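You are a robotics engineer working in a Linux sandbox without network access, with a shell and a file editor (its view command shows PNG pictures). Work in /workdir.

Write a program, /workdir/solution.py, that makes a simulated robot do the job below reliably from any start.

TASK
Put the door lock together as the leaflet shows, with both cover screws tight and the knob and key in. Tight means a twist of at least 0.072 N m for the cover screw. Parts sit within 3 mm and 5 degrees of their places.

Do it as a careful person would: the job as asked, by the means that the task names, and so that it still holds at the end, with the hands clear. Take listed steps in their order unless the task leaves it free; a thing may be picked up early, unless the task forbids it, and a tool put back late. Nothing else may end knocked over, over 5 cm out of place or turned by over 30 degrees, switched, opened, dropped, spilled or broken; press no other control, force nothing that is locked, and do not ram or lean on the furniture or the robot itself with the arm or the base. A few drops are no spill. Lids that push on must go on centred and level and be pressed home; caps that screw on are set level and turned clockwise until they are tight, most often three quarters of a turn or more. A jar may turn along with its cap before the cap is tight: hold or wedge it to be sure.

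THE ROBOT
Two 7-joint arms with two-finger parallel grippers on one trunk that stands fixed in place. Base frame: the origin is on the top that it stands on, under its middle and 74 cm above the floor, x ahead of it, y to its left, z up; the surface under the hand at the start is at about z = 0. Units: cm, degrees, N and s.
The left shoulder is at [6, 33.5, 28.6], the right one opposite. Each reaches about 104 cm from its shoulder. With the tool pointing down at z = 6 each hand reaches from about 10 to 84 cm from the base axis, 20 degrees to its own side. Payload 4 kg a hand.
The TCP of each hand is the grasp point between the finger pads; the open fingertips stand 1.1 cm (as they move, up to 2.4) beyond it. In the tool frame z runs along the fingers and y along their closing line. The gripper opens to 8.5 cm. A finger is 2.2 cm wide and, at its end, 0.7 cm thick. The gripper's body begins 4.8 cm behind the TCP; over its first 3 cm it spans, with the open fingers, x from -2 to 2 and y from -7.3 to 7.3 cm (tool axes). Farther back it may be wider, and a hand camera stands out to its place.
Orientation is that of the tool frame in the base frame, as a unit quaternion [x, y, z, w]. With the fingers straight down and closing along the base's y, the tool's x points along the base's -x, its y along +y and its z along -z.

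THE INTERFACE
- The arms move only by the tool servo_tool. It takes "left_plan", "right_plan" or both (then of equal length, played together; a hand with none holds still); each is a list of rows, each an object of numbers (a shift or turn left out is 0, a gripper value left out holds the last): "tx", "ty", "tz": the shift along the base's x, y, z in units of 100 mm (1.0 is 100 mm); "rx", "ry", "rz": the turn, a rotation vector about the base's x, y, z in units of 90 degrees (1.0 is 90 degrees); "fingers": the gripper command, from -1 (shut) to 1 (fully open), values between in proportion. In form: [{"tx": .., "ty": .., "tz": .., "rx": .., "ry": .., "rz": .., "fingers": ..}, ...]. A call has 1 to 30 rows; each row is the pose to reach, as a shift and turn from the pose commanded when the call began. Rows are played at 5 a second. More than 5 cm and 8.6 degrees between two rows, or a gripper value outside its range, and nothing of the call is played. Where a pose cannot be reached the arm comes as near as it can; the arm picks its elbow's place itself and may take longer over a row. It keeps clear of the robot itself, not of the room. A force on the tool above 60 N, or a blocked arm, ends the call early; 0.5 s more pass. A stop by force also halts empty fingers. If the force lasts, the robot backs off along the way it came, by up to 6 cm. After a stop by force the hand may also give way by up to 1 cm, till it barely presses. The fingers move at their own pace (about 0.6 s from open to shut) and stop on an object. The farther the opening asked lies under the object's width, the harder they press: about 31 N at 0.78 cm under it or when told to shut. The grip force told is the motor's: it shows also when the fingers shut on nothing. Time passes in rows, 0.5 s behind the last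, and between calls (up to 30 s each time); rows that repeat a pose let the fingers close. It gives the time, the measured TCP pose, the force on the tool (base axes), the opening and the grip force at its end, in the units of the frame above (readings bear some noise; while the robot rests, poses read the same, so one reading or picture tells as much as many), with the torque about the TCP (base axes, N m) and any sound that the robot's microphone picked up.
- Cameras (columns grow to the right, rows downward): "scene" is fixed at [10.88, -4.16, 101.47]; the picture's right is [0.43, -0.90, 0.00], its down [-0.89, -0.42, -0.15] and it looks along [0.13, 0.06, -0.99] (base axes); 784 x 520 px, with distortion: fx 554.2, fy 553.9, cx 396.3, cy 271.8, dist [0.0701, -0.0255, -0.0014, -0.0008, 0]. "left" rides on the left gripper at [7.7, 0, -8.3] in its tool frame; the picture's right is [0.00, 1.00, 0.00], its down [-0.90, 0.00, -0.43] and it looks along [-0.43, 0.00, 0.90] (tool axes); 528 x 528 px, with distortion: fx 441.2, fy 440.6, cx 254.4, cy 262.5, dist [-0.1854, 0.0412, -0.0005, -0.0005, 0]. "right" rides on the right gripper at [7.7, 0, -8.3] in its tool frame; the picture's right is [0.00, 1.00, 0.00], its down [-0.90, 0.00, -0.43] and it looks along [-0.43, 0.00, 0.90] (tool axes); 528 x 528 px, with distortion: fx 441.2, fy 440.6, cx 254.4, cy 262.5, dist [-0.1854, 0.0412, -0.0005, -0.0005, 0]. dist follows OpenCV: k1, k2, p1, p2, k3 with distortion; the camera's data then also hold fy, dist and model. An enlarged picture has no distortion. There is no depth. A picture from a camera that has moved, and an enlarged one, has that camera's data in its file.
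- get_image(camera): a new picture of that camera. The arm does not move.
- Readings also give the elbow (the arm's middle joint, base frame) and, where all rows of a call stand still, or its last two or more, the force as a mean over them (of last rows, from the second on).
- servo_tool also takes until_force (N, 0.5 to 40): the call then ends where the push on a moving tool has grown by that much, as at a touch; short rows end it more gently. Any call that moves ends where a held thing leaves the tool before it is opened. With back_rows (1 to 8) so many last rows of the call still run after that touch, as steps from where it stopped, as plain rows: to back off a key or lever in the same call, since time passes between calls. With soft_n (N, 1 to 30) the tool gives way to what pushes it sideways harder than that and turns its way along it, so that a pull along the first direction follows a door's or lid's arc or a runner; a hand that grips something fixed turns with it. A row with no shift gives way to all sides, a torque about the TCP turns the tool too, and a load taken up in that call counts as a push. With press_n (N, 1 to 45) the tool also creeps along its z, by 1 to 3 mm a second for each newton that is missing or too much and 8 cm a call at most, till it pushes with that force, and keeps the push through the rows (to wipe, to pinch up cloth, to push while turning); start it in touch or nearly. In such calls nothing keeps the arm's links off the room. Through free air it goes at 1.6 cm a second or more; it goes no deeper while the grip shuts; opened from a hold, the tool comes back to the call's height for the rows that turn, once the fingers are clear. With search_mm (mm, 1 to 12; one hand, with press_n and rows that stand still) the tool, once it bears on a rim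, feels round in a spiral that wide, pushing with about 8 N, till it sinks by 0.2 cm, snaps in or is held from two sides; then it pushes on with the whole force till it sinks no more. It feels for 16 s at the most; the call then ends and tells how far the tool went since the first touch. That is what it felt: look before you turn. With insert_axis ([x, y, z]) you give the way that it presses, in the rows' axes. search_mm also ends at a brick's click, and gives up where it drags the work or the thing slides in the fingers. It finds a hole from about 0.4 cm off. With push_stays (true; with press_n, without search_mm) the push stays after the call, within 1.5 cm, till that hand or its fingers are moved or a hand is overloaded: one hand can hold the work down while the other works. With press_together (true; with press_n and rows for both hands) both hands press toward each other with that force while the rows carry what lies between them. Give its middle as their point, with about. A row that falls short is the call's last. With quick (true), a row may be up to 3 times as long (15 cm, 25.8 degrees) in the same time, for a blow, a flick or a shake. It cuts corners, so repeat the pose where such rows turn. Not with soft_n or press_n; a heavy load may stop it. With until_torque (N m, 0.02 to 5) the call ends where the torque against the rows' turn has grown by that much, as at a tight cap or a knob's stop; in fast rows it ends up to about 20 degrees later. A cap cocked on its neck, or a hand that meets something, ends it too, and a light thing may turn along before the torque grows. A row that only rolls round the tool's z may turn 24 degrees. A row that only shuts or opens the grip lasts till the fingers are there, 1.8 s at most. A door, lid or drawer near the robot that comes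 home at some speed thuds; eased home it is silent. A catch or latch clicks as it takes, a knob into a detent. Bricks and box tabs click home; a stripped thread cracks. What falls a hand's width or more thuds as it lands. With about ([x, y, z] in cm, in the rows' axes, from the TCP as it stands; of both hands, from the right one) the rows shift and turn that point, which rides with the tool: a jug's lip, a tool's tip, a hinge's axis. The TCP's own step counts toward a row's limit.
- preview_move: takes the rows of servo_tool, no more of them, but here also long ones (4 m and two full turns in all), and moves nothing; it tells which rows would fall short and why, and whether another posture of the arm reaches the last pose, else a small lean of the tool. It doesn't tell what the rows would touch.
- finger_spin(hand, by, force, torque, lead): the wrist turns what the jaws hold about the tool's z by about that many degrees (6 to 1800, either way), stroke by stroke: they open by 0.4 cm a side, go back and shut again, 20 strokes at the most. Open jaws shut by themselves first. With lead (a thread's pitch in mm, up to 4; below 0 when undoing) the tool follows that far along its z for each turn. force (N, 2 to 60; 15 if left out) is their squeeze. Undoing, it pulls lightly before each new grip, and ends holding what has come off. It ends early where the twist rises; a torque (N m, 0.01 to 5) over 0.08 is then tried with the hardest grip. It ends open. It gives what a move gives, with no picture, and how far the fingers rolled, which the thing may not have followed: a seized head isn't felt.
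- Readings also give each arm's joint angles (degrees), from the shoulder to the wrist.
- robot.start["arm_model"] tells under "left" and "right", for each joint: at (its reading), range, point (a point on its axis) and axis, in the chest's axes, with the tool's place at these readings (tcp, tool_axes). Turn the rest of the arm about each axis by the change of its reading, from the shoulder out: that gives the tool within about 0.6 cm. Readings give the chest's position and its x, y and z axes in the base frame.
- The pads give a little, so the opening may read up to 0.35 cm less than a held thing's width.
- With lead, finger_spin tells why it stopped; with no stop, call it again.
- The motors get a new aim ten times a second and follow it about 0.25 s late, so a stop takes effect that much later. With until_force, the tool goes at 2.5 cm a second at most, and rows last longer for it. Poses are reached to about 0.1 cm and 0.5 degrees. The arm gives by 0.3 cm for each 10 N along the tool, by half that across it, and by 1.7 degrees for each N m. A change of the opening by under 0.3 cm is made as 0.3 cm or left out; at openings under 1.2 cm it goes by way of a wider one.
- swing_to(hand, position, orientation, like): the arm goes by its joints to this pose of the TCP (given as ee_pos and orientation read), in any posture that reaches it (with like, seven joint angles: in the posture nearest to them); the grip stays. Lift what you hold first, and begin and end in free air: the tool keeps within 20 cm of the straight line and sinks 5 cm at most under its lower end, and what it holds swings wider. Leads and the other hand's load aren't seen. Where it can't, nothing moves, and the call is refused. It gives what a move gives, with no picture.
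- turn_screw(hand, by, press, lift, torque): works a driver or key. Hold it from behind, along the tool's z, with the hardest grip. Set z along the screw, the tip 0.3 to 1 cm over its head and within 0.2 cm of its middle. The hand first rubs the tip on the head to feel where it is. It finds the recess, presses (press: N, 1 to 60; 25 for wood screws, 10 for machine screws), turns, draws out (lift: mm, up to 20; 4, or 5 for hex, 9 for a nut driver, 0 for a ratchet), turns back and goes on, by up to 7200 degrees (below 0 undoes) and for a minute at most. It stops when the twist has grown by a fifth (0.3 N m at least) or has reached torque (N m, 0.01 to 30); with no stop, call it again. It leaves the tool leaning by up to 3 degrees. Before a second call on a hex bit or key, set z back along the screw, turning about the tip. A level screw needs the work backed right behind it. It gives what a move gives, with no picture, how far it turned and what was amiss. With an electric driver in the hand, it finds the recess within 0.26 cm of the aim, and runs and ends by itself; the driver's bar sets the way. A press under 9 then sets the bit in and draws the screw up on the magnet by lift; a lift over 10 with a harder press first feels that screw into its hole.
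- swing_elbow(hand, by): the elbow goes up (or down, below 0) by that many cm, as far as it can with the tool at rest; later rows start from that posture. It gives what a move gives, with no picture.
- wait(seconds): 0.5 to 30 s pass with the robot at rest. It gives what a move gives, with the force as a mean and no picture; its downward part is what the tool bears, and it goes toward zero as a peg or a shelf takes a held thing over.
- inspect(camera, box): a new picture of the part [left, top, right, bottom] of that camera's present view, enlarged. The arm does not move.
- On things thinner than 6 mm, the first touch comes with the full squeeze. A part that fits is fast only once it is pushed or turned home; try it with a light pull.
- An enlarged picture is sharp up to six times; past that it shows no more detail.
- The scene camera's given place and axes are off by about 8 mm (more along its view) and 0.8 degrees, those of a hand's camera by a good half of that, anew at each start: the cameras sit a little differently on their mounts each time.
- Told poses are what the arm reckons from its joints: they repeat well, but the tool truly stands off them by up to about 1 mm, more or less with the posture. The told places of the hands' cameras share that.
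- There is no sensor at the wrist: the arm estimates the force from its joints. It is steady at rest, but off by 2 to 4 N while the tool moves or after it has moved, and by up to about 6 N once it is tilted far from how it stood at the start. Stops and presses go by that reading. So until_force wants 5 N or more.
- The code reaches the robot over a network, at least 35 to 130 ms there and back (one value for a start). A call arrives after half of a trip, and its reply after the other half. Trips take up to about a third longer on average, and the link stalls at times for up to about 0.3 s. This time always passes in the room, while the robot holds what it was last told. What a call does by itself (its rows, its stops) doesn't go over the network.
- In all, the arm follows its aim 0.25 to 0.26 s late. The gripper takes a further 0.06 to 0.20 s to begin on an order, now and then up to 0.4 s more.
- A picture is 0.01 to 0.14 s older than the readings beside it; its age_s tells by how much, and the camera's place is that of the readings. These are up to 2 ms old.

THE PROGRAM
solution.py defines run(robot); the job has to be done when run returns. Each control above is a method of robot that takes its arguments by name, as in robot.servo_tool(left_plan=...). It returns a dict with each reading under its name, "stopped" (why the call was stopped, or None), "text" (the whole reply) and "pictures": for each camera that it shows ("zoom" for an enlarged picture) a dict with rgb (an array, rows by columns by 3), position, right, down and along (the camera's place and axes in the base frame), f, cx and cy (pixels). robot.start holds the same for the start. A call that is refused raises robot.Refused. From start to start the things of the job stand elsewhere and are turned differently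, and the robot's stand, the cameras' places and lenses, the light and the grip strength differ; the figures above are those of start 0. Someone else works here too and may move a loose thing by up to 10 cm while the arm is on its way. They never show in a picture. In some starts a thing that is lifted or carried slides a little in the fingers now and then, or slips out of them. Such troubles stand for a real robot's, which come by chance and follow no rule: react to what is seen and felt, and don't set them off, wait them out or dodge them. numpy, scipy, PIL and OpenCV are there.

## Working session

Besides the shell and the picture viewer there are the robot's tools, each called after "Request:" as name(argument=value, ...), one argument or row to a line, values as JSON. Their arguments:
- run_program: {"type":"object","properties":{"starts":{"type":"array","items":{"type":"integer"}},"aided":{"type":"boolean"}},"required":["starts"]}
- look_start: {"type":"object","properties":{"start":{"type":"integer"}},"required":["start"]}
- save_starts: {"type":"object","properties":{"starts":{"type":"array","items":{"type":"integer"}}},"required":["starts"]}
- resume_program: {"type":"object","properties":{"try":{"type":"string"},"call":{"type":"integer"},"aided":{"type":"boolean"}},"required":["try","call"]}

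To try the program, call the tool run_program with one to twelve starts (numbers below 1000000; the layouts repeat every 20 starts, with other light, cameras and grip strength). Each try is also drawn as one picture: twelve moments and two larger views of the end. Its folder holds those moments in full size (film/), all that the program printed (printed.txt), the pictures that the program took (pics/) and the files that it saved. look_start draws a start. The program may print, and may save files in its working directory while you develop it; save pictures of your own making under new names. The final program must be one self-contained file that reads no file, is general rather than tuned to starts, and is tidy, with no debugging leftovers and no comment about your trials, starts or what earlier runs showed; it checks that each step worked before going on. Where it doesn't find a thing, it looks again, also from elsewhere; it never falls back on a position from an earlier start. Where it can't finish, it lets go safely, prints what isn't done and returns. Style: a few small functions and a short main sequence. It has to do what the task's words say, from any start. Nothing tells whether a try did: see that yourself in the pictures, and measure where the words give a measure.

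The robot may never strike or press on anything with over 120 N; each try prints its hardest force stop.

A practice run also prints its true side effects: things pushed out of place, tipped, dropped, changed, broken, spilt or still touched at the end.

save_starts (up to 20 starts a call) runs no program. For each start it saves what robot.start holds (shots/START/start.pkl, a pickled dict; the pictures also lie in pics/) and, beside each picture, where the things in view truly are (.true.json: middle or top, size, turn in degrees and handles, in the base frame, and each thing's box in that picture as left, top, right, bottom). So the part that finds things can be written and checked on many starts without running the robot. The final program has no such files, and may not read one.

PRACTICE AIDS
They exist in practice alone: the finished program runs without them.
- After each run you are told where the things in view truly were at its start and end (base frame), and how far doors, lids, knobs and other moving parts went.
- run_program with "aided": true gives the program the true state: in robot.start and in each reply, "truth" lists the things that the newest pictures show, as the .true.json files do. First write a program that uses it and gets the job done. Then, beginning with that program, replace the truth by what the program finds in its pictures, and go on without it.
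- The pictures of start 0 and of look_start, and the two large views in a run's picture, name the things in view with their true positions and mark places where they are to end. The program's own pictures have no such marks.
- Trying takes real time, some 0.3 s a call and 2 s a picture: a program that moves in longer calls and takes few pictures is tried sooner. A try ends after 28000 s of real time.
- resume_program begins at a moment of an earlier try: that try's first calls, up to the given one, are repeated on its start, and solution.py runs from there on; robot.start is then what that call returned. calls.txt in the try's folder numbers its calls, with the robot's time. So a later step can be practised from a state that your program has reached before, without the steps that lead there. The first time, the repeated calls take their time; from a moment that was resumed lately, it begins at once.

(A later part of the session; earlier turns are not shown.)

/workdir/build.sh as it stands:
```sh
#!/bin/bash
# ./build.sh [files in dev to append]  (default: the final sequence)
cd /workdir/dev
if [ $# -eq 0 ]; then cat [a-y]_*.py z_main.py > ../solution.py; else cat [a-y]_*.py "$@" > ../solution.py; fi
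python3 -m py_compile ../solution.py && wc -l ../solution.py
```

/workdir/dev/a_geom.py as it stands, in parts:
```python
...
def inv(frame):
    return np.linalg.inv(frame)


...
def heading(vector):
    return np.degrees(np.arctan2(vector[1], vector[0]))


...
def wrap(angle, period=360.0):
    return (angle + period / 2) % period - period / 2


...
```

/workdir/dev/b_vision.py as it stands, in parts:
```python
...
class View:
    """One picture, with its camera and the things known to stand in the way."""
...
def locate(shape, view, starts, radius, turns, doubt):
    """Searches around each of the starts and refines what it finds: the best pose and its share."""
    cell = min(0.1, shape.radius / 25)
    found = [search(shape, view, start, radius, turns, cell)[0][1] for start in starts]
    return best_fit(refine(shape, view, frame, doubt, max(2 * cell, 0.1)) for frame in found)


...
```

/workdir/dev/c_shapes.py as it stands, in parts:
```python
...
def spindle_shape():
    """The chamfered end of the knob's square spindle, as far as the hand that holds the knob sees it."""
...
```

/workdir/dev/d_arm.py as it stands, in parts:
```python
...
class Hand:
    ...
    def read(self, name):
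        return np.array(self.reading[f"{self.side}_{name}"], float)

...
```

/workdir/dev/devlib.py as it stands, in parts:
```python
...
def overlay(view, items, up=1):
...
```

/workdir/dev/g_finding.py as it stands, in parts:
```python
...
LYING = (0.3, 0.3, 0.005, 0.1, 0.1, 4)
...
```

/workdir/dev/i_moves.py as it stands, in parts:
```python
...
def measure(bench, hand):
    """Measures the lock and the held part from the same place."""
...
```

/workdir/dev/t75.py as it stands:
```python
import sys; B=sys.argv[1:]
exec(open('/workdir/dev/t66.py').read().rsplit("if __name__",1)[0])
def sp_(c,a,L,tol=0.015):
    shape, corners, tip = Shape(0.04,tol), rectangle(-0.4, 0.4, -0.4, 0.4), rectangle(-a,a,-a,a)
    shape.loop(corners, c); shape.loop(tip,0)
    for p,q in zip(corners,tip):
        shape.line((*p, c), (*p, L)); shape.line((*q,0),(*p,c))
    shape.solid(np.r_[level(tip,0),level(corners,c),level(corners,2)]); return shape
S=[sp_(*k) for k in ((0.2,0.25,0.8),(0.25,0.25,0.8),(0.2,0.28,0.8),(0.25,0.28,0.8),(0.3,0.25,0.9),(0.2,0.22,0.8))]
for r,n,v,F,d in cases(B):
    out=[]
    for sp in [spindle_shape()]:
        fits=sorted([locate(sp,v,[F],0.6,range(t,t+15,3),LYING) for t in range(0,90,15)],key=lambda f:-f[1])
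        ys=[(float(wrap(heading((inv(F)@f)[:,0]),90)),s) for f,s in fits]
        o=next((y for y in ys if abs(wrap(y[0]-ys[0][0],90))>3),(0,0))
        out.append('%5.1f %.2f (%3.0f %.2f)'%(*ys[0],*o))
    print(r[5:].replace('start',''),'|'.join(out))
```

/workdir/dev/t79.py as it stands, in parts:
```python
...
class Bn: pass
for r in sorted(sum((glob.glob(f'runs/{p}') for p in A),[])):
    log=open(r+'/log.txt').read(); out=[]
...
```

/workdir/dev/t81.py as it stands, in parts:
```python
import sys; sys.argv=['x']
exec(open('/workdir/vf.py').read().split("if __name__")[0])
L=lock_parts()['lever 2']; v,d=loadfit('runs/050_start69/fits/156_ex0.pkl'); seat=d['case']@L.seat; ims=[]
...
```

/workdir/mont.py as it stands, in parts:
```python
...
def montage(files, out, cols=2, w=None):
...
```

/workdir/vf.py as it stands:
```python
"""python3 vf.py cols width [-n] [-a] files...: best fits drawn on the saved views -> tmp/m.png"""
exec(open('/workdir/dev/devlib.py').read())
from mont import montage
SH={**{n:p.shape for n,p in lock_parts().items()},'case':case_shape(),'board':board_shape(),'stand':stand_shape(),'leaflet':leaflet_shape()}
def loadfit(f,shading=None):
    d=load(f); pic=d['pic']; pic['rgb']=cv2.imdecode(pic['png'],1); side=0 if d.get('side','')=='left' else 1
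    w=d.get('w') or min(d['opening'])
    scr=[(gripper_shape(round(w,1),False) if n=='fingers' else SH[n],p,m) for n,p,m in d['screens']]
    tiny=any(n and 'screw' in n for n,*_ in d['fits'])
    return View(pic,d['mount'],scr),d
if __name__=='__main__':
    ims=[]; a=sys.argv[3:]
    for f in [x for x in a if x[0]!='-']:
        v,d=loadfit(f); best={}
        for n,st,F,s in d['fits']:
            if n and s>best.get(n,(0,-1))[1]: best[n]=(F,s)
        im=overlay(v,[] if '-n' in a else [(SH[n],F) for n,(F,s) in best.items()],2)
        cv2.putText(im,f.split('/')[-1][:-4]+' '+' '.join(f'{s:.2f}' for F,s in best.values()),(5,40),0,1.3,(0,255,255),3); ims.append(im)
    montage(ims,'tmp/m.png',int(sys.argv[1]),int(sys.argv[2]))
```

Request:
run_program(
  starts=[89,90,91,92,93,94,95,96,97,98,99,100],
)

```text
start 89: the simulator could not run this start; take another

start 90: the program ran to its end; ended at 934 s after 486 calls; force stops 0; side effects: none; picture: runs/061_start90/film.png
truly, at the start (base frame, cm): dead bolt middle [23.2, -0.5, 1.9], turned 91.0 degrees; lock lever middle [26.0, 21.2, 2.0], turned -90.0 degrees; lock lever middle [32.2, 21.2, 2.0], turned -90.0 degrees; lock lever middle [38.4, 21.2, 2.0], turned -90.0 degrees; latch follower middle [40.0, 28.8, 2.2], turned -150.0 degrees; spring latch middle [51.3, 16.5, 1.9], turned -37.0 degrees; lock cover middle [28.0, -31.0, 2.9], turned -90.0 degrees; door knob middle [45.0, -26.6, 4.8], turned 92.0 degrees; door key middle [47.7, -7.5, 4.8], turned -90.0 degrees; cover screw middle [40.3, -32.5, 1.3], turned -132.0 degrees; cover screw middle [40.6, -37.3, 1.3], turned -60.0 degrees; electric cross screwdriver middle [46.9, -36.5, 16.9], turned -90.0 degrees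; way bar (green end pushed in: it drives in; red: o middle [46.4, -36.5, 11.8], slid to 0.5 (shut -0.5, open 0.5); electric cross screwdriver shaft middle [47.0, -36.5, 6.5], turned to -0.0 degrees (shut 0.0, open 360.0); tool block middle [47.0, -36.5, 4.5], turned -90.0 degrees; lock leaflet middle [64.3, -14.2, 13.3], turned -90.0 degrees
truly, at the end (base frame, cm): dead bolt middle [31.7, -7.4, 2.3], turned -91.0 degrees; lock lever middle [31.6, -9.8, 2.6], turned -91.0 degrees; latch follower middle [36.3, -14.3, 2.3], turned -92.0 degrees; spring latch middle [36.4, -9.2, 2.3], turned -91.0 degrees; lock cover middle [34.0, -11.5, 4.0], turned -92.0 degrees; door knob middle [36.4, -14.3, 5.2], turned 88.0 degrees; door key middle [34.3, -9.7, 4.7], turned -91.0 degrees; cover screw middle [34.1, -7.0, 2.8], turned 154.0 degrees; cover screw middle [30.9, -17.2, 2.8], turned -23.0 degrees; cross screwdriver middle [34.0, -46.5, 2.5], turned 0.0 degrees; washing tub middle [48.5, -67.5, 5.0], turned -90.0 degrees; orange gym shorts middle [49.5, -69.1, 4.1], its own corners (two of the hem, then the upper outer ends) [[53.2, -71.3, 0.6], [52.4, -63.1, 0.6], [52.0, -61.6, 3.2], [60.6, -70.2, 1.9]], the middle of its top edge [50.9, -62.1, 7.6], 17% lying open; electric cross screwdriver middle [46.8, -36.5, 16.9], turned -90.0 degrees; way bar (green end pushed in: it drives in; red: o middle [46.3, -36.5, 11.8], slid to 0.5 (shut -0.5, open 0.5); electric cross screwdriver shaft middle [46.9, -36.5, 6.5], turned to -4619.7 degrees (shut 0.0, open 360.0); tool block middle [46.9, -36.5, 4.5], turned -90.0 degrees
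truly, parts that move: way bar (green end pushed in: it drives in; red: o slides from -5 (shut) to 5 (open) mm: 5 at the start, 5 to 5 on the way, 5 at the end; electric cross screwdriver shaft turns from 0 (shut) to 360 (open) degrees: -0 at the start, -4619.7 to -0 on the way, -4619.7 at the end
all done

start 91: the program ran to its end; ended at 816 s after 451 calls; force stops 0; side effects: none; picture: runs/061_start91/film.png
truly, at the start (base frame, cm): dead bolt middle [22.6, 19.3, 1.9], turned -160.0 degrees; lock lever middle [26.0, 31.2, 2.0], turned -90.0 degrees; lock lever middle [32.2, 31.2, 2.0], turned -90.0 degrees; lock lever middle [38.4, 31.2, 2.0], turned -90.0 degrees; latch follower middle [47.2, 35.7, 2.2], turned 37.0 degrees; spring latch middle [44.3, 22.8, 1.9], turned -157.0 degrees; lock cover middle [28.0, -21.0, 2.9], turned -90.0 degrees; door knob middle [47.5, -6.0, 5.1], turned -90.0 degrees; door key middle [47.7, 2.5, 4.8], turned -90.0 degrees; cover screw middle [51.5, -11.3, 1.3], turned -62.0 degrees; cover screw middle [35.3, 10.2, 1.3], turned -52.0 degrees; lock case middle [34.0, -1.5, 2.5], turned -90.0 degrees; electric cross screwdriver middle [46.9, -26.5, 16.9], turned -90.0 degrees; lock work board middle [36.5, -1.5, 2.3], turned -90.0 degrees; way bar (green end pushed in: it drives in; red: o middle [46.4, -26.5, 11.8], slid to 0.5 (shut -0.5, open 0.5); electric cross screwdriver shaft middle [47.0, -26.5, 6.5], turned to -0.0 degrees (shut 0.0, open 360.0)
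truly, at the end (base frame, cm): dead bolt middle [31.7, 2.6, 2.3], turned -91.0 degrees; lock lever middle [31.6, 0.2, 2.6], turned -90.0 degrees; latch follower middle [36.4, -4.4, 2.3], turned -92.0 degrees; spring latch middle [36.5, 0.8, 2.3], turned -91.0 degrees; lock cover middle [34.0, -1.5, 4.0], turned -92.0 degrees; door knob middle [36.4, -4.3, 5.1], turned -92.0 degrees; door key middle [34.4, 0.3, 4.7], turned -93.0 degrees; cover screw middle [30.9, -7.3, 2.8], turned 30.0 degrees; cover screw middle [34.1, 3.0, 2.8], turned 12.0 degrees; orange gym shorts middle [49.5, -59.1, 4.1], its own corners (two of the hem, then the upper outer ends) [[53.2, -61.3, 0.6], [52.4, -53.1, 0.6], [52.0, -51.6, 3.2], [60.6, -60.2, 1.9]], the middle of its top edge [50.9, -52.1, 7.6], 17% lying open; washing tub middle [48.5, -57.5, 5.0], turned -90.0 degrees; cross screwdriver middle [34.0, -36.5, 2.5], turned 0.0 degrees
truly, parts that move: way bar (green end pushed in: it drives in; red: o slides from -5 (shut) to 5 (open) mm: 5 at the start, 5 to 5 on the way, 5 at the end; electric cross screwdriver shaft turns from 0 (shut) to 360 (open) degrees: -0 at the start, -4655.5 to 0.1 on the way, -4655.5 at the end
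all done

start 92: the program ran to its end; ended at 1118 s after 652 calls; force stops 0; side effects: none; picture: runs/061_start92/film.png
truly, at the start (base frame, cm): dead bolt middle [20.5, 9.0, 1.9], turned 161.0 degrees; lock lever middle [26.0, 16.2, 2.0], turned -90.0 degrees; lock lever middle [32.2, 16.2, 2.0], turned -90.0 degrees; lock lever middle [38.4, 16.2, 2.0], turned -90.0 degrees; latch follower middle [50.5, 5.0, 2.2], turned -179.0 degrees; spring latch middle [50.2, 15.7, 1.9], turned -110.0 degrees; lock cover middle [28.0, -36.0, 2.9], turned -90.0 degrees; door knob middle [46.4, -27.7, 4.8], turned -14.0 degrees; door key middle [47.7, -12.5, 4.8], turned -90.0 degrees; cover screw middle [43.0, -3.8, 1.3], turned 38.0 degrees; cover screw middle [50.4, -33.8, 1.3], turned 13.0 degrees; electric cross screwdriver middle [46.9, -41.5, 16.9], turned -90.0 degrees; way bar (green end pushed in: it drives in; red: o middle [46.4, -41.5, 11.8], slid to 0.5 (shut -0.5, open 0.5); electric cross screwdriver shaft middle [47.0, -41.5, 6.5], turned to -0.0 degrees (shut 0.0, open 360.0); tool block middle [47.0, -41.5, 4.5], turned -90.0 degrees; cross screwdriver middle [34.0, -51.5, 2.5], turned 0.0 degrees
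truly, at the end (base frame, cm): dead bolt middle [31.7, -12.4, 2.3], turned -91.0 degrees; lock lever middle [31.6, -14.9, 2.6], turned -91.0 degrees; lock lever middle [31.6, -14.8, 2.3], turned -91.0 degrees; lock lever middle [31.6, -14.9, 2.0], turned -91.0 degrees; latch follower middle [36.3, -19.3, 2.3], turned -92.0 degrees; spring latch middle [36.5, -14.2, 2.3], turned -91.0 degrees; lock cover middle [34.0, -16.4, 4.0], turned -91.0 degrees; door knob middle [36.3, -19.2, 5.2], turned -2.0 degrees; door key middle [34.4, -14.7, 4.7], turned -93.0 degrees; cover screw middle [34.1, -12.0, 2.8], turned -177.0 degrees; cover screw middle [30.9, -22.3, 2.8], turned -60.0 degrees; cross screwdriver middle [34.0, -51.5, 2.5], turned 0.0 degrees; electric cross screwdriver middle [46.7, -41.2, 16.9], turned -90.0 degrees; way bar (green end pushed in: it drives in; red: o middle [46.3, -41.3, 11.8], slid to 0.5 (shut -0.5, open 0.5); washing tub middle [48.5, -72.5, 5.0], turned -90.0 degrees; orange gym shorts middle [49.5, -74.1, 4.1], its own corners (two of the hem, then the upper outer ends) [[53.2, -76.3, 0.6], [52.4, -68.1, 0.6], [52.0, -66.6, 3.2], [60.6, -75.2, 1.9]], the middle of its top edge [50.9, -67.1, 7.6], 17% lying open
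truly, parts that move: way bar (green end pushed in: it drives in; red: o slides from -5 (shut) to 5 (open) mm: 5 at the start, 5 to 5 on the way, 5 at the end; electric cross screwdriver shaft turns from 0 (shut) to 360 (open) degrees: -0 at the start, -4656.2 to 0.1 on the way, -4656.2 at the end
all done

start 93: the program ran to its end; ended at 966 s after 471 calls; force stops 0; side effects: none; picture: runs/061_start93/film.png
truly, at the start (base frame, cm): dead bolt middle [14.1, 11.6, 1.3], turned -92.0 degrees; lock lever middle [21.0, 31.2, 2.0], turned -90.0 degrees; lock lever middle [27.2, 31.2, 2.0], turned -90.0 degrees; lock lever middle [33.4, 31.2, 2.0], turned -90.0 degrees; latch follower middle [28.9, 21.9, 2.2], turned 171.0 degrees; spring latch middle [27.8, 37.1, 1.9], turned 179.0 degrees; lock cover middle [23.0, -21.0, 2.9], turned -90.0 degrees; door knob middle [40.9, -10.3, 4.8], turned -47.0 degrees; door key middle [42.7, 2.5, 4.8], turned -90.0 degrees; cover screw middle [36.1, -25.3, 1.3], turned 79.0 degrees; cover screw middle [44.1, -19.2, 1.3], turned -9.0 degrees; electric cross screwdriver middle [41.9, -26.5, 16.9], turned -90.0 degrees; way bar (green end pushed in: it drives in; red: o middle [41.4, -26.5, 11.8], slid to 0.5 (shut -0.5, open 0.5); tool block middle [42.0, -26.5, 4.5], turned -90.0 degrees; lock leaflet middle [59.0, -1.4, 13.3], turned -90.0 degrees; lock case middle [29.0, -1.5, 2.5], turned -90.0 degrees
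truly, at the end (base frame, cm): dead bolt middle [26.6, 2.7, 2.3], turned -91.0 degrees; lock lever middle [26.6, 0.2, 2.6], turned -91.0 degrees; spring latch middle [31.5, 0.7, 2.3], turned -91.0 degrees; lock cover middle [29.0, -1.4, 4.0], turned -91.0 degrees; door knob middle [31.3, -4.2, 5.2], turned -1.0 degrees; door key middle [29.3, 0.3, 4.7], turned -91.0 degrees; cover screw middle [25.9, -7.2, 2.8], turned -17.0 degrees; cover screw middle [29.1, 3.0, 2.8], turned 12.0 degrees; orange gym shorts middle [44.5, -59.1, 4.1], its own corners (two of the hem, then the upper outer ends) [[48.2, -61.3, 0.6], [47.4, -53.1, 0.6], [47.0, -51.6, 3.2], [55.6, -60.2, 1.9]], the middle of its top edge [45.9, -52.1, 7.6], 17% lying open; washing tub middle [43.5, -57.5, 5.0], turned -90.0 degrees; cross screwdriver middle [29.0, -36.5, 2.5], turned 0.0 degrees; electric cross screwdriver middle [41.9, -26.3, 16.9], turned -90.0 degrees
truly, parts that move: way bar (green end pushed in: it drives in; red: o slides from -5 (shut) to 5 (open) mm: 5 at the start, 5 to 5 on the way, 5 at the end; electric cross screwdriver shaft turns from 0 (shut) to 360 (open) degrees: -0 at the start, -4612.6 to -0 on the way, -4612.6 at the end
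all done

start 94: the program ran to its end; ended at 1293 s after 659 calls; force stops 0; side effects: none; picture: runs/061_start94/film.png
truly, at the start (base frame, cm): dead bolt middle [19.0, 1.3, 1.6], turned 66.0 degrees; lock lever middle [26.0, 16.2, 2.0], turned -90.0 degrees; lock lever middle [32.2, 16.2, 2.0], turned -90.0 degrees; lock lever middle [38.4, 16.2, 2.0], turned -90.0 degrees; latch follower middle [34.8, 7.3, 2.2], turned -46.0 degrees; spring latch middle [47.5, 3.5, 1.9], turned -90.0 degrees; lock cover middle [28.0, -36.0, 2.9], turned -90.0 degrees; door knob middle [46.7, -25.8, 4.8], turned 77.0 degrees; door key middle [47.7, -12.5, 4.8], turned -90.0 degrees; cover screw middle [51.6, -15.0, 1.3], turned 2.0 degrees; cover screw middle [53.2, -4.7, 0.3], turned 35.0 degrees; electric cross screwdriver middle [46.9, -41.5, 16.9], turned -90.0 degrees; way bar (green end pushed in: it drives in; red: o middle [46.4, -41.5, 11.8], slid to 0.5 (shut -0.5, open 0.5); electric cross screwdriver shaft middle [47.0, -41.5, 6.5], turned to 0.0 degrees (shut 0.0, open 360.0); tool block middle [47.0, -41.5, 4.5], turned -90.0 degrees; lock leaflet middle [64.3, -19.4, 13.3], turned -90.0 degrees
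truly, at the end (base frame, cm): dead bolt middle [31.7, -12.3, 2.3], turned -91.0 degrees; spring latch middle [36.4, -14.2, 2.3], turned -91.0 degrees; lock cover middle [34.0, -16.5, 4.0], turned -91.0 degrees; door knob middle [36.3, -19.3, 5.2], turned 89.0 degrees; door key middle [34.4, -14.7, 4.7], turned -91.0 degrees; cover screw middle [30.9, -22.2, 2.8], turned -168.0 degrees; cover screw middle [34.1, -12.0, 2.8], turned 2.0 degrees; cross screwdriver middle [34.0, -51.5, 2.5], turned 0.0 degrees; electric cross screwdriver middle [46.7, -41.3, 16.9], turned -90.0 degrees; way bar (green end pushed in: it drives in; red: o middle [46.3, -41.4, 11.8], slid to 0.5 (shut -0.5, open 0.5); washing tub middle [48.5, -72.5, 5.0], turned -90.0 degrees; orange gym shorts middle [49.5, -74.1, 4.1], its own corners (two of the hem, then the upper outer ends) [[53.2, -76.3, 0.6], [52.4, -68.1, 0.6], [52.0, -66.6, 3.2], [60.6, -75.2, 1.9]], the middle of its top edge [50.9, -67.1, 7.6], 17% lying open; tool block middle [46.9, -41.5, 4.5], turned -90.0 degrees
truly, parts that move: way bar (green end pushed in: it drives in; red: o slides from -5 (shut) to 5 (open) mm: 5 at the start, 5 to 5 on the way, 5 at the end; electric cross screwdriver shaft turns from 0 (shut) to 360 (open) degrees: 0 at the start, -4674.4 to 0 on the way, -4674.4 at the end
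all done

start 95: the program ran to its end; ended at 962 s after 472 calls; force stops 0; side effects: none; picture: runs/061_start95/film.png
truly, at the start (base frame, cm): dead bolt middle [23.7, 14.0, 1.9], turned 13.0 degrees; lock lever middle [26.0, 26.2, 2.0], turned -90.0 degrees; lock lever middle [32.2, 26.2, 2.0], turned -90.0 degrees; lock lever middle [38.4, 26.2, 2.0], turned -90.0 degrees; latch follower middle [32.8, 33.8, 2.2], turned -109.0 degrees; spring latch middle [38.2, 15.2, 1.9], turned 88.0 degrees; lock cover middle [28.0, -26.0, 2.9], turned -90.0 degrees; door knob middle [49.5, -19.7, 4.8], turned -108.0 degrees; door key middle [47.7, -2.5, 4.8], turned -90.0 degrees; cover screw middle [36.3, -23.9, 1.3], turned 24.0 degrees; cover screw middle [36.6, 6.2, 1.3], turned 53.0 degrees; electric cross screwdriver middle [46.9, -31.5, 16.9], turned -90.0 degrees; way bar (green end pushed in: it drives in; red: o middle [46.4, -31.5, 11.8], slid to 0.5 (shut -0.5, open 0.5); electric cross screwdriver shaft middle [47.0, -31.5, 6.5], turned to -0.0 degrees (shut 0.0, open 360.0); lock leaflet middle [63.7, -6.5, 13.3], turned -90.0 degrees; lock case middle [34.0, -6.5, 2.5], turned -90.0 degrees
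truly, at the end (base frame, cm): dead bolt middle [31.7, -2.4, 2.3], turned -91.0 degrees; lock lever middle [31.6, -4.8, 2.6], turned -90.0 degrees; lock lever middle [31.6, -4.8, 2.3], turned -89.0 degrees; lock lever middle [31.6, -4.8, 2.0], turned -91.0 degrees; latch follower middle [36.3, -9.3, 2.3], turned -91.0 degrees; spring latch middle [36.4, -4.2, 2.3], turned -91.0 degrees; lock cover middle [33.9, -6.5, 4.0], turned -91.0 degrees; door knob middle [36.3, -9.2, 5.2], turned -91.0 degrees; door key middle [34.3, -4.6, 4.7], turned -90.0 degrees; cover screw middle [30.9, -12.2, 2.8], turned -104.0 degrees; cover screw middle [34.1, -2.0, 2.8], turned -11.0 degrees; orange gym shorts middle [49.5, -64.1, 4.1], its own corners (two of the hem, then the upper outer ends) [[53.2, -66.3, 0.6], [52.4, -58.1, 0.6], [52.0, -56.6, 3.2], [60.6, -65.2, 1.9]], the middle of its top edge [50.9, -57.1, 7.6], 17% lying open; washing tub middle [48.5, -62.5, 5.0], turned -90.0 degrees; cross screwdriver middle [34.0, -41.5, 2.5], turned 0.0 degrees; electric cross screwdriver middle [47.2, -31.6, 16.9], turned -90.0 degrees; way bar (green end pushed in: it drives in; red: o middle [46.6, -31.5, 11.9], slid to 0.5 (shut -0.5, open 0.5)
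truly, parts that move: way bar (green end pushed in: it drives in; red: o slides from -5 (shut) to 5 (open) mm: 5 at the start, 5 to 5 on the way, 5 at the end; electric cross screwdriver shaft turns from 0 (shut) to 360 (open) degrees: -0 at the start, -4794.1 to -0 on the way, -4794.1 at the end
all done

start 96: the program ran to its end; ended at 921 s after 458 calls; force stops 0; side effects: none; picture: runs/061_start96/film.png
truly, at the start (base frame, cm): dead bolt middle [18.6, 14.0, 1.9], turned 101.0 degrees; lock lever middle [21.0, 26.2, 2.0], turned -90.0 degrees; lock lever middle [27.2, 26.2, 2.0], turned -90.0 degrees; lock lever middle [33.4, 26.2, 2.0], turned -90.0 degrees; latch follower middle [35.1, 19.5, 2.2], turned 81.0 degrees; spring latch middle [35.0, 35.9, 1.6], turned -137.0 degrees; lock cover middle [23.0, -26.0, 2.9], turned -90.0 degrees; door knob middle [44.4, -20.6, 4.8], turned -23.0 degrees; door key middle [42.7, -2.5, 4.8], turned -90.0 degrees; cover screw middle [38.6, 0.5, 1.3], turned -63.0 degrees; cover screw middle [33.4, -32.6, 1.3], turned -116.0 degrees; electric cross screwdriver middle [41.9, -31.5, 16.9], turned -90.0 degrees; way bar (green end pushed in: it drives in; red: o middle [41.4, -31.5, 11.8], slid to 0.5 (shut -0.5, open 0.5); tool block middle [42.0, -31.5, 4.5], turned -90.0 degrees; lock leaflet middle [58.7, -6.5, 13.3], turned -90.0 degrees; cross screwdriver middle [29.0, -41.5, 2.5], turned 0.0 degrees
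truly, at the end (base frame, cm): dead bolt middle [26.7, -2.4, 2.3], turned -91.0 degrees; lock lever middle [26.6, -4.8, 2.6], turned -91.0 degrees; spring latch middle [31.5, -4.3, 2.3], turned -91.0 degrees; lock cover middle [29.0, -6.5, 4.0], turned -91.0 degrees; door knob middle [31.3, -9.3, 5.2], turned -2.0 degrees; door key middle [29.3, -4.7, 4.7], turned -92.0 degrees; cover screw middle [29.1, -2.0, 2.8], turned 149.0 degrees; orange gym shorts middle [44.5, -64.1, 4.1], its own corners (two of the hem, then the upper outer ends) [[48.2, -66.3, 0.6], [47.4, -58.1, 0.6], [47.0, -56.6, 3.2], [55.6, -65.2, 1.9]], the middle of its top edge [45.9, -57.1, 7.6], 17% lying open; washing tub middle [43.5, -62.5, 5.0], turned -90.0 degrees; cross screwdriver middle [29.0, -41.5, 2.5], turned 0.0 degrees; electric cross screwdriver middle [41.8, -31.4, 16.9], turned -90.0 degrees; way bar (green end pushed in: it drives in; red: o middle [41.3, -31.5, 11.8], slid to 0.5 (shut -0.5, open 0.5)
truly, parts that move: way bar (green end pushed in: it drives in; red: o slides from -5 (shut) to 5 (open) mm: 5 at the start, 5 to 5 on the way, 5 at the end; electric cross screwdriver shaft turns from 0 (shut) to 360 (open) degrees: 0.1 at the start, -4653.9 to 0.1 on the way, -4653.9 at the end
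all done

start 97: the program ran to its end; ended at 911 s after 457 calls; force stops 0; side effects: none; picture: runs/061_start97/film.png
truly, at the start (base frame, cm): dead bolt middle [25.9, 11.2, 1.9], turned 132.0 degrees; lock lever middle [26.0, 21.2, 2.0], turned -90.0 degrees; lock lever middle [32.2, 21.2, 2.0], turned -90.0 degrees; lock lever middle [38.4, 21.2, 2.0], turned -90.0 degrees; latch follower middle [42.8, 12.5, 2.2], turned 15.0 degrees; spring latch middle [49.5, 21.7, 1.9], turned 23.0 degrees; lock cover middle [28.0, -31.0, 2.9], turned -90.0 degrees; door knob middle [49.5, -21.3, 4.8], turned -121.0 degrees; door key middle [47.7, -7.5, 4.8], turned -90.0 degrees; cover screw middle [36.8, -38.2, 1.3], turned 179.0 degrees; cover screw middle [41.5, -19.9, 1.3], turned 98.0 degrees; electric cross screwdriver middle [46.9, -36.5, 16.9], turned -90.0 degrees; way bar (green end pushed in: it drives in; red: o middle [46.4, -36.5, 11.8], slid to 0.5 (shut -0.5, open 0.5); electric cross screwdriver shaft middle [47.0, -36.5, 6.5], turned to -0.0 degrees (shut 0.0, open 360.0); tool block middle [47.0, -36.5, 4.5], turned -90.0 degrees; lock leaflet middle [63.7, -11.5, 13.3], turned -90.0 degrees
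truly, at the end (base frame, cm): dead bolt middle [31.7, -7.4, 2.3], turned -91.0 degrees; lock lever middle [31.7, -9.8, 2.6], turned -91.0 degrees; lock lever middle [31.7, -9.7, 2.3], turned -91.0 degrees; lock lever middle [31.7, -9.7, 2.0], turned -91.0 degrees; latch follower middle [36.4, -14.3, 2.3], turned -89.0 degrees; spring latch middle [36.5, -9.2, 2.3], turned -91.0 degrees; lock cover middle [34.1, -11.5, 4.0], turned -91.0 degrees; door knob middle [36.4, -14.2, 5.1], turned -85.0 degrees; door key middle [34.4, -9.6, 4.7], turned -92.0 degrees; cover screw middle [30.9, -17.2, 2.8], turned -169.0 degrees; cover screw middle [34.1, -7.0, 2.8], turned 5.0 degrees; cross screwdriver middle [34.0, -46.5, 2.5], turned 0.0 degrees; washing tub middle [48.5, -67.5, 5.0], turned -90.0 degrees; orange gym shorts middle [49.5, -69.1, 4.1], its own corners (two of the hem, then the upper outer ends) [[53.2, -71.3, 0.6], [52.4, -63.1, 0.6], [52.0, -61.6, 3.2], [60.6, -70.2, 1.9]], the middle of its top edge [50.9, -62.1, 7.6], 17% lying open; electric cross screwdriver middle [46.7, -36.4, 16.9], turned -90.0 degrees; way bar (green end pushed in: it drives in; red: o middle [46.3, -36.4, 11.8], slid to 0.5 (shut -0.5, open 0.5)
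truly, parts that move: way bar (green end pushed in: it drives in; red: o slides from -5 (shut) to 5 (open) mm: 5 at the start, 5 to 5 on the way, 5 at the end; electric cross screwdriver shaft turns from 0 (shut) to 360 (open) degrees: -0 at the start, -4678.1 to 0.1 on the way, -4678.1 at the end
all done

start 98: the program ran to its end; ended at 833 s after 440 calls; force stops 0; side effects: none; picture: runs/061_start98/film.png
truly, at the start (base frame, cm): dead bolt middle [21.7, 15.7, 1.9], turned 88.0 degrees; lock lever middle [26.0, 26.1, 2.0], turned -90.0 degrees; lock lever middle [32.2, 26.1, 2.0], turned -90.0 degrees; lock lever middle [38.4, 26.1, 2.0], turned -90.0 degrees; latch follower middle [33.0, 19.5, 2.2], turned -70.0 degrees; spring latch middle [36.9, 14.8, 1.9], turned 0.0 degrees; lock cover middle [28.0, -26.0, 2.9], turned -90.0 degrees; door knob middle [47.1, 5.6, 4.8], turned 152.0 degrees; door key middle [47.7, -2.5, 4.8], turned -90.0 degrees; cover screw middle [43.9, -1.5, 1.3], turned 18.0 degrees; cover screw middle [42.4, -14.9, 1.3], turned 122.0 degrees; electric cross screwdriver middle [46.9, -31.5, 16.9], turned -90.0 degrees; way bar (green end pushed in: it drives in; red: o middle [46.4, -31.5, 11.8], slid to 0.5 (shut -0.5, open 0.5); electric cross screwdriver shaft middle [47.0, -31.5, 6.5], turned to 0.0 degrees (shut 0.0, open 360.0); lock leaflet middle [63.7, -6.5, 13.3], turned -90.0 degrees; lock case middle [34.0, -6.5, 2.5], turned -90.0 degrees
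truly, at the end (base frame, cm): dead bolt middle [31.7, -2.4, 2.3], turned -91.0 degrees; latch follower middle [36.3, -9.2, 2.3], turned -92.0 degrees; spring latch middle [36.4, -4.1, 2.3], turned -91.0 degrees; lock cover middle [34.1, -6.4, 4.0], turned -92.0 degrees; door knob middle [36.3, -9.2, 5.1], turned 178.0 degrees; door key middle [34.3, -4.7, 4.7], turned -92.0 degrees; cover screw middle [30.9, -12.2, 2.8], turned -120.0 degrees; cover screw middle [34.1, -2.0, 2.8], turned 6.0 degrees; orange gym shorts middle [49.5, -64.1, 4.1], its own corners (two of the hem, then the upper outer ends) [[53.2, -66.3, 0.6], [52.4, -58.1, 0.6], [52.0, -56.6, 3.2], [60.6, -65.2, 1.9]], the middle of its top edge [50.9, -57.1, 7.6], 17% lying open; washing tub middle [48.5, -62.5, 5.0], turned -90.0 degrees; cross screwdriver middle [34.0, -41.5, 2.5], turned 0.0 degrees; electric cross screwdriver middle [46.9, -31.3, 16.9], turned -89.0 degrees; way bar (green end pushed in: it drives in; red: o middle [46.5, -31.3, 11.8], slid to 0.5 (shut -0.5, open 0.5)
truly, parts that move: way bar (green end pushed in: it drives in; red: o slides from -5 (shut) to 5 (open) mm: 5 at the start, 5 to 5 on the way, 5 at the end; electric cross screwdriver shaft turns from 0 (shut) to 360 (open) degrees: 0 at the start, -4661.6 to 0 on the way, -4661.6 at the end
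all done

start 99: the simulator could not run this start; take another

start 100: the program ran to its end; ended at 956 s after 474 calls; force stops 0; side effects: none; picture: runs/061_start100/film.png
truly, at the start (base frame, cm): dead bolt middle [18.0, 10.4, 1.5], turned 49.0 degrees; lock lever middle [26.0, 26.2, 2.0], turned -90.0 degrees; lock lever middle [32.2, 26.2, 2.0], turned -90.0 degrees; lock lever middle [38.4, 26.2, 2.0], turned -90.0 degrees; latch follower middle [42.3, 14.5, 2.2], turned -79.0 degrees; spring latch middle [47.5, 13.5, 1.9], turned -90.0 degrees; lock cover middle [28.0, -26.0, 2.9], turned -90.0 degrees; door knob middle [47.5, -11.0, 5.1], turned -90.0 degrees; door key middle [47.7, -2.5, 4.8], turned -90.0 degrees; cover screw middle [41.4, -15.6, 1.3], turned 35.0 degrees; cover screw middle [45.8, -21.2, 1.3], turned 51.0 degrees; electric cross screwdriver middle [46.9, -31.5, 16.9], turned -90.0 degrees; way bar (green end pushed in: it drives in; red: o middle [46.4, -31.5, 11.8], slid to 0.5 (shut -0.5, open 0.5); tool block middle [47.0, -31.5, 4.5], turned -90.0 degrees; lock leaflet middle [63.7, -6.5, 13.3], turned -90.0 degrees; cross screwdriver middle [34.0, -41.5, 2.5], turned 0.0 degrees
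truly, at the end (base frame, cm): dead bolt middle [31.7, -2.4, 2.3], turned -91.0 degrees; lock lever middle [31.7, -4.7, 2.6], turned -91.0 degrees; lock lever middle [31.7, -4.8, 2.3], turned -91.0 degrees; lock lever middle [31.6, -4.8, 2.0], turned -91.0 degrees; latch follower middle [36.3, -9.2, 2.3], turned -91.0 degrees; spring latch middle [36.4, -4.2, 2.3], turned -91.0 degrees; lock cover middle [33.9, -6.4, 4.0], turned -91.0 degrees; door knob middle [36.3, -9.1, 5.2], turned -91.0 degrees; door key middle [34.3, -4.6, 4.7], turned -91.0 degrees; cover screw middle [34.1, -2.0, 2.8], turned 13.0 degrees; cover screw middle [30.9, -12.2, 2.8], turned -71.0 degrees; orange gym shorts middle [49.5, -64.1, 4.1], its own corners (two of the hem, then the upper outer ends) [[53.2, -66.3, 0.6], [52.4, -58.1, 0.6], [52.0, -56.6, 3.2], [60.6, -65.2, 1.9]], the middle of its top edge [50.9, -57.1, 7.6], 17% lying open; washing tub middle [48.5, -62.5, 5.0], turned -90.0 degrees; cross screwdriver middle [34.0, -41.5, 2.5], turned 0.0 degrees; electric cross screwdriver middle [46.7, -31.4, 16.9], turned -90.0 degrees; way bar (green end pushed in: it drives in; red: o middle [46.3, -31.4, 11.8], slid to 0.5 (shut -0.5, open 0.5)
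truly, parts that move: way bar (green end pushed in: it drives in; red: o slides from -5 (shut) to 5 (open) mm: 5 at the start, 5 to 5 on the way, 5 at the end; electric cross screwdriver shaft turns from 0 (shut) to 360 (open) degrees: -0 at the start, -4667.2 to 0.1 on the way, -4667.2 at the end
all done
```

```bash
cd /workdir; python3 sm.py runs/061_start* | cut -c1-200; awk '/===== tightening/{p=1} /===== knob/{p=0} p' runs/061_start97/log.txt | grep -v -E " reg|STOP" | cut -c1-135; python3 dev/t75.py '061_*'
```

```text
061_start100 470 fin dea lev1 lev2:p2D1N1 lev3 fol lat cov:s2 scr1:p2s1 scr2 tig kno key
061_start89 46 
061_start90 482 fin:N17 dea lev1 lev2 lev3 fol:s1 lat cov:s1 scr1:p2f1N1 scr2:p2s2 tig:s1 kno key:s1
061_start91 447 fin:N4 dea lev1 lev2 lev3 fol lat:s1 cov scr1:p2s4 scr2:p2 tig kno key
061_start92 648 fin:N16 dea lev1 lev2 lev3 fol lat cov scr1:p2s2 scr2:p4s49l1 tig kno key
061_start93 467 fin:N14 dea:s1 lev1 lev2 lev3 fol lat:s1 cov scr1:p2 scr2:p3f1s3 tig kno key:s1
061_start94 655 fin:N16 dea:p2D1 lev1 lev2 lev3:p2s1D1N1 fol:p2s1D1N14 lat:s9 cov scr1:p2s6 scr2:p2s5 tig kno:p3D1N9 key
061_start95 468 fin:N22 dea lev1 lev2 lev3 fol:s1 lat:f1N3 cov scr1:s4 scr2 tig:s1 kno key:s1
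061_start96 454 fin:N15 dea lev1 lev2 lev3 fol:s1 lat:p2s2D1 cov:s1 scr1:s1 scr2:p2s1 tig kno key
061_start97 453 fin:N18 dea lev1 lev2 lev3 fol lat cov scr1:p2s2 scr2:p2s2 tig kno key:s1
061_start98 436 fin:N3 dea lev1 lev2 lev3:s1 fol:s1 lat cov scr1:p2s3 scr2:s1 tig:s2 kno key:s9
061_start99 436 
[400] ===== tightening t 821.9
[400] PLAN knob 15.71 -9.46 0.09 | -0.0 0.0 -11.1 -> [ 2.4 -2.7] right hold 0 [302.2 -10.    6.4   1. ]
[404] examine knob r 0.82 0.81 15.72 -9.48 0.06 | -0.0 0.0 -19.1 0.81
[406] examine knob r 0.82 0.81 15.73 -9.43 0.06 | -0.0 0.0 -30.1 0.81
[408] creep 3.56 True left [0.01 0.04 0.01] F [ 2.2  0.2 -1.3]
[409] shut 4.75 21.9
[409] pick True w [1.12, 4.75]
[412] measure 0.88 0.89 hand 0.03 -0.07 -0.01 | -0.1 -0.3 0.0  off -2.48 16.64 3.55 | -0.2 -0.3 -30.1 w 4.75
[417] measure 0.85 (5: 0.85) 0.84 hand 0.04 0.07 -0.01 | 0.1 0.2 -0.0  off 0.00 0.02 5.02 | -0.2 0.5 89.5 w 4.72
[420] measure 0.81 (5: 0.81) 0.74 hand 0.08 0.09 -0.00 | 0.8 -0.1 -0.0  off -0.12 0.03 3.42 | 0.8 0.3 89.9 w 4.72
[422] creep 3.68 True left [-0.   -0.01  0.07] F [ 0.5 -0.4 -1.4]
[424] measure 0.87 0.88 hand 0.01 0.07 0.01 | 1.1 -0.4 -0.0  off -0.08 -0.01 -0.02 | 1.0 0.6 90.0 w 4.72
[428] examine knob r 0.96 0.96 2.41 -2.72 0.49 | -0.0 -0.0 90.1 0.96
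061_100   7.7 0.97 (-41 0.40)
061_90 -14.3 0.99 (-29 0.55)
061_91 -16.2 0.96 ( 43 0.37)
061_92   1.3 0.97 ( 43 0.39)
061_92  11.0 0.97 (-39 0.41)
061_93  -0.6 0.97 ( 27 0.38)
061_94   3.9 0.86 ( 10 0.50)
061_95  -1.2 0.97 ( 29 0.41)
061_96  11.6 1.00 ( 31 0.53)
061_97   0.5 0.97 (-34 0.39)
061_98  -4.7 0.97 (-28 0.42)
```

```bash
cd /workdir; ./build.sh > /dev/null; cat > dev/t82.py <<'E'
import sys,os,glob,re,json; A=sys.argv[1:]; sys.argv=['x']
exec(open('/workdir/vf.py').read().split("if __name__")[0])
sp=spindle_shape(); ims=[]
for r in sorted(sum((glob.glob(f'runs/{p}') for p in A),[])):
    log=open(r+'/log.txt').read()
    if '===== knob' not in log: continue
    seg=log[:log.index('===== knob')]; seg=seg[seg.rindex('pick True'):]; out=[]
    for n,z in re.findall(r'\[(\d+)\] measure.* off \S+ \S+ (\S+) ',seg)[:3]:
        v,d=loadfit(f'{r}/fits/{int(n):03d}_me0.pkl'); v=View(d['pic'],d['mount']); F=max(d['fits'],key=lambda f:f[3])[2]
        fits=sorted([locate(sp,v,[F],0.4,range(t,t+15,3),LYING) for t in range(0,90,15)],key=lambda f:-f[1])
        ys=[(float(wrap(heading((inv(F)@f)[:,0]),90)),s) for f,s in fits]
        o=next((y for y in ys if abs(wrap(y[0]-ys[0][0],90))>3),(0,0))
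        out.append('z%s %5.1f %.2f (%3.0f %.2f)'%(z,*ys[0],*o))
        if r[-2:] in('97','95'): ims.append(overlay(v,[(sp,fits[0][0])],1))
    print(r[5:].replace('start',''),' | '.join(out),flush=True)
if ims: montage(ims,'tmp/m.png',3,480)
E
timeout 250 python3 dev/t82.py '061_*' '056_*'
```

```text
056_81 z3.63   1.7 0.72 (-18 0.44) | z4.98  16.1 0.66 ( -2 0.31) | z5.04  17.0 0.72 ( -3 0.47)
056_83 z3.61   0.7 0.94 ( -8 0.45) | z4.97   0.1 0.88 (-43 0.40) | z3.52   0.1 0.85 ( 41 0.49)
056_84 z3.52 -10.7 0.91 ( 31 0.39) | z5.02   0.3 0.79 ( 42 0.42) | z3.48   0.4 0.77 ( 38 0.45)
056_85 z3.60 -13.4 0.91 ( 29 0.40) | z4.97   0.1 0.72 (-13 0.45) | z3.49   0.3 0.83 ( 35 0.44)
056_87 z3.44   0.5 0.86 ( -4 0.57) | z5.05   0.1 0.69 (-42 0.43) | z3.53  -0.1 0.80 ( 44 0.49)
056_88 z3.50  -7.0 0.95 (-29 0.55) | z5.05  -0.2 0.86 (-21 0.70) | z3.54   0.4 0.91 (-21 0.45)
061_100 z3.56   7.7 0.97 (-41 0.38) | z4.99   0.1 0.84 ( 34 0.46) | z3.48  -0.0 0.87 ( 37 0.50)
061_90 z3.54 -14.4 0.97 (-29 0.56) | z5.02  -0.3 0.78 (-15 0.49) | z3.47  -0.1 0.72 (-14 0.62)
061_91 z3.48 -16.1 0.94 ( 43 0.36) | z5.04   0.1 0.81 (-30 0.42) | z3.49   0.4 0.75 (-30 0.54)
061_92 z3.49  11.0 0.94 (  3 0.49) | z5.00  -0.3 0.84 ( 40 0.45) | z3.51  -0.3 0.84 ( 36 0.51)
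061_93 z3.51  -0.5 0.93 ( 32 0.37) | z5.03  -0.3 0.82 ( 32 0.64) | z3.56  -0.1 0.83 ( 28 0.63)
061_94 z3.53   3.7 0.79 ( 11 0.55) | z5.01   0.6 0.84 (-32 0.51) | z3.50   0.7 0.70 (  7 0.48)
061_95 z3.64  -1.2 0.89 ( 24 0.41) | z4.91  -0.1 0.78 ( 25 0.51) | z3.54  -0.3 0.83 ( 30 0.47)
061_96 z3.47  11.9 0.90 ( 26 0.49) | z5.06  -0.0 0.71 ( 19 0.51) | z3.50  -1.0 0.72 ( 18 0.47)
061_97 z3.55   0.5 0.93 (-34 0.40) | z5.02   6.1 0.88 (-27 0.45) | z3.42   5.7 0.78 (-29 0.40)
061_98 z3.53  -4.5 0.92 (-28 0.47) | z5.00 -18.6 0.73 (  0 0.73) | z3.54   0.4 0.92 (-19 0.74)
```

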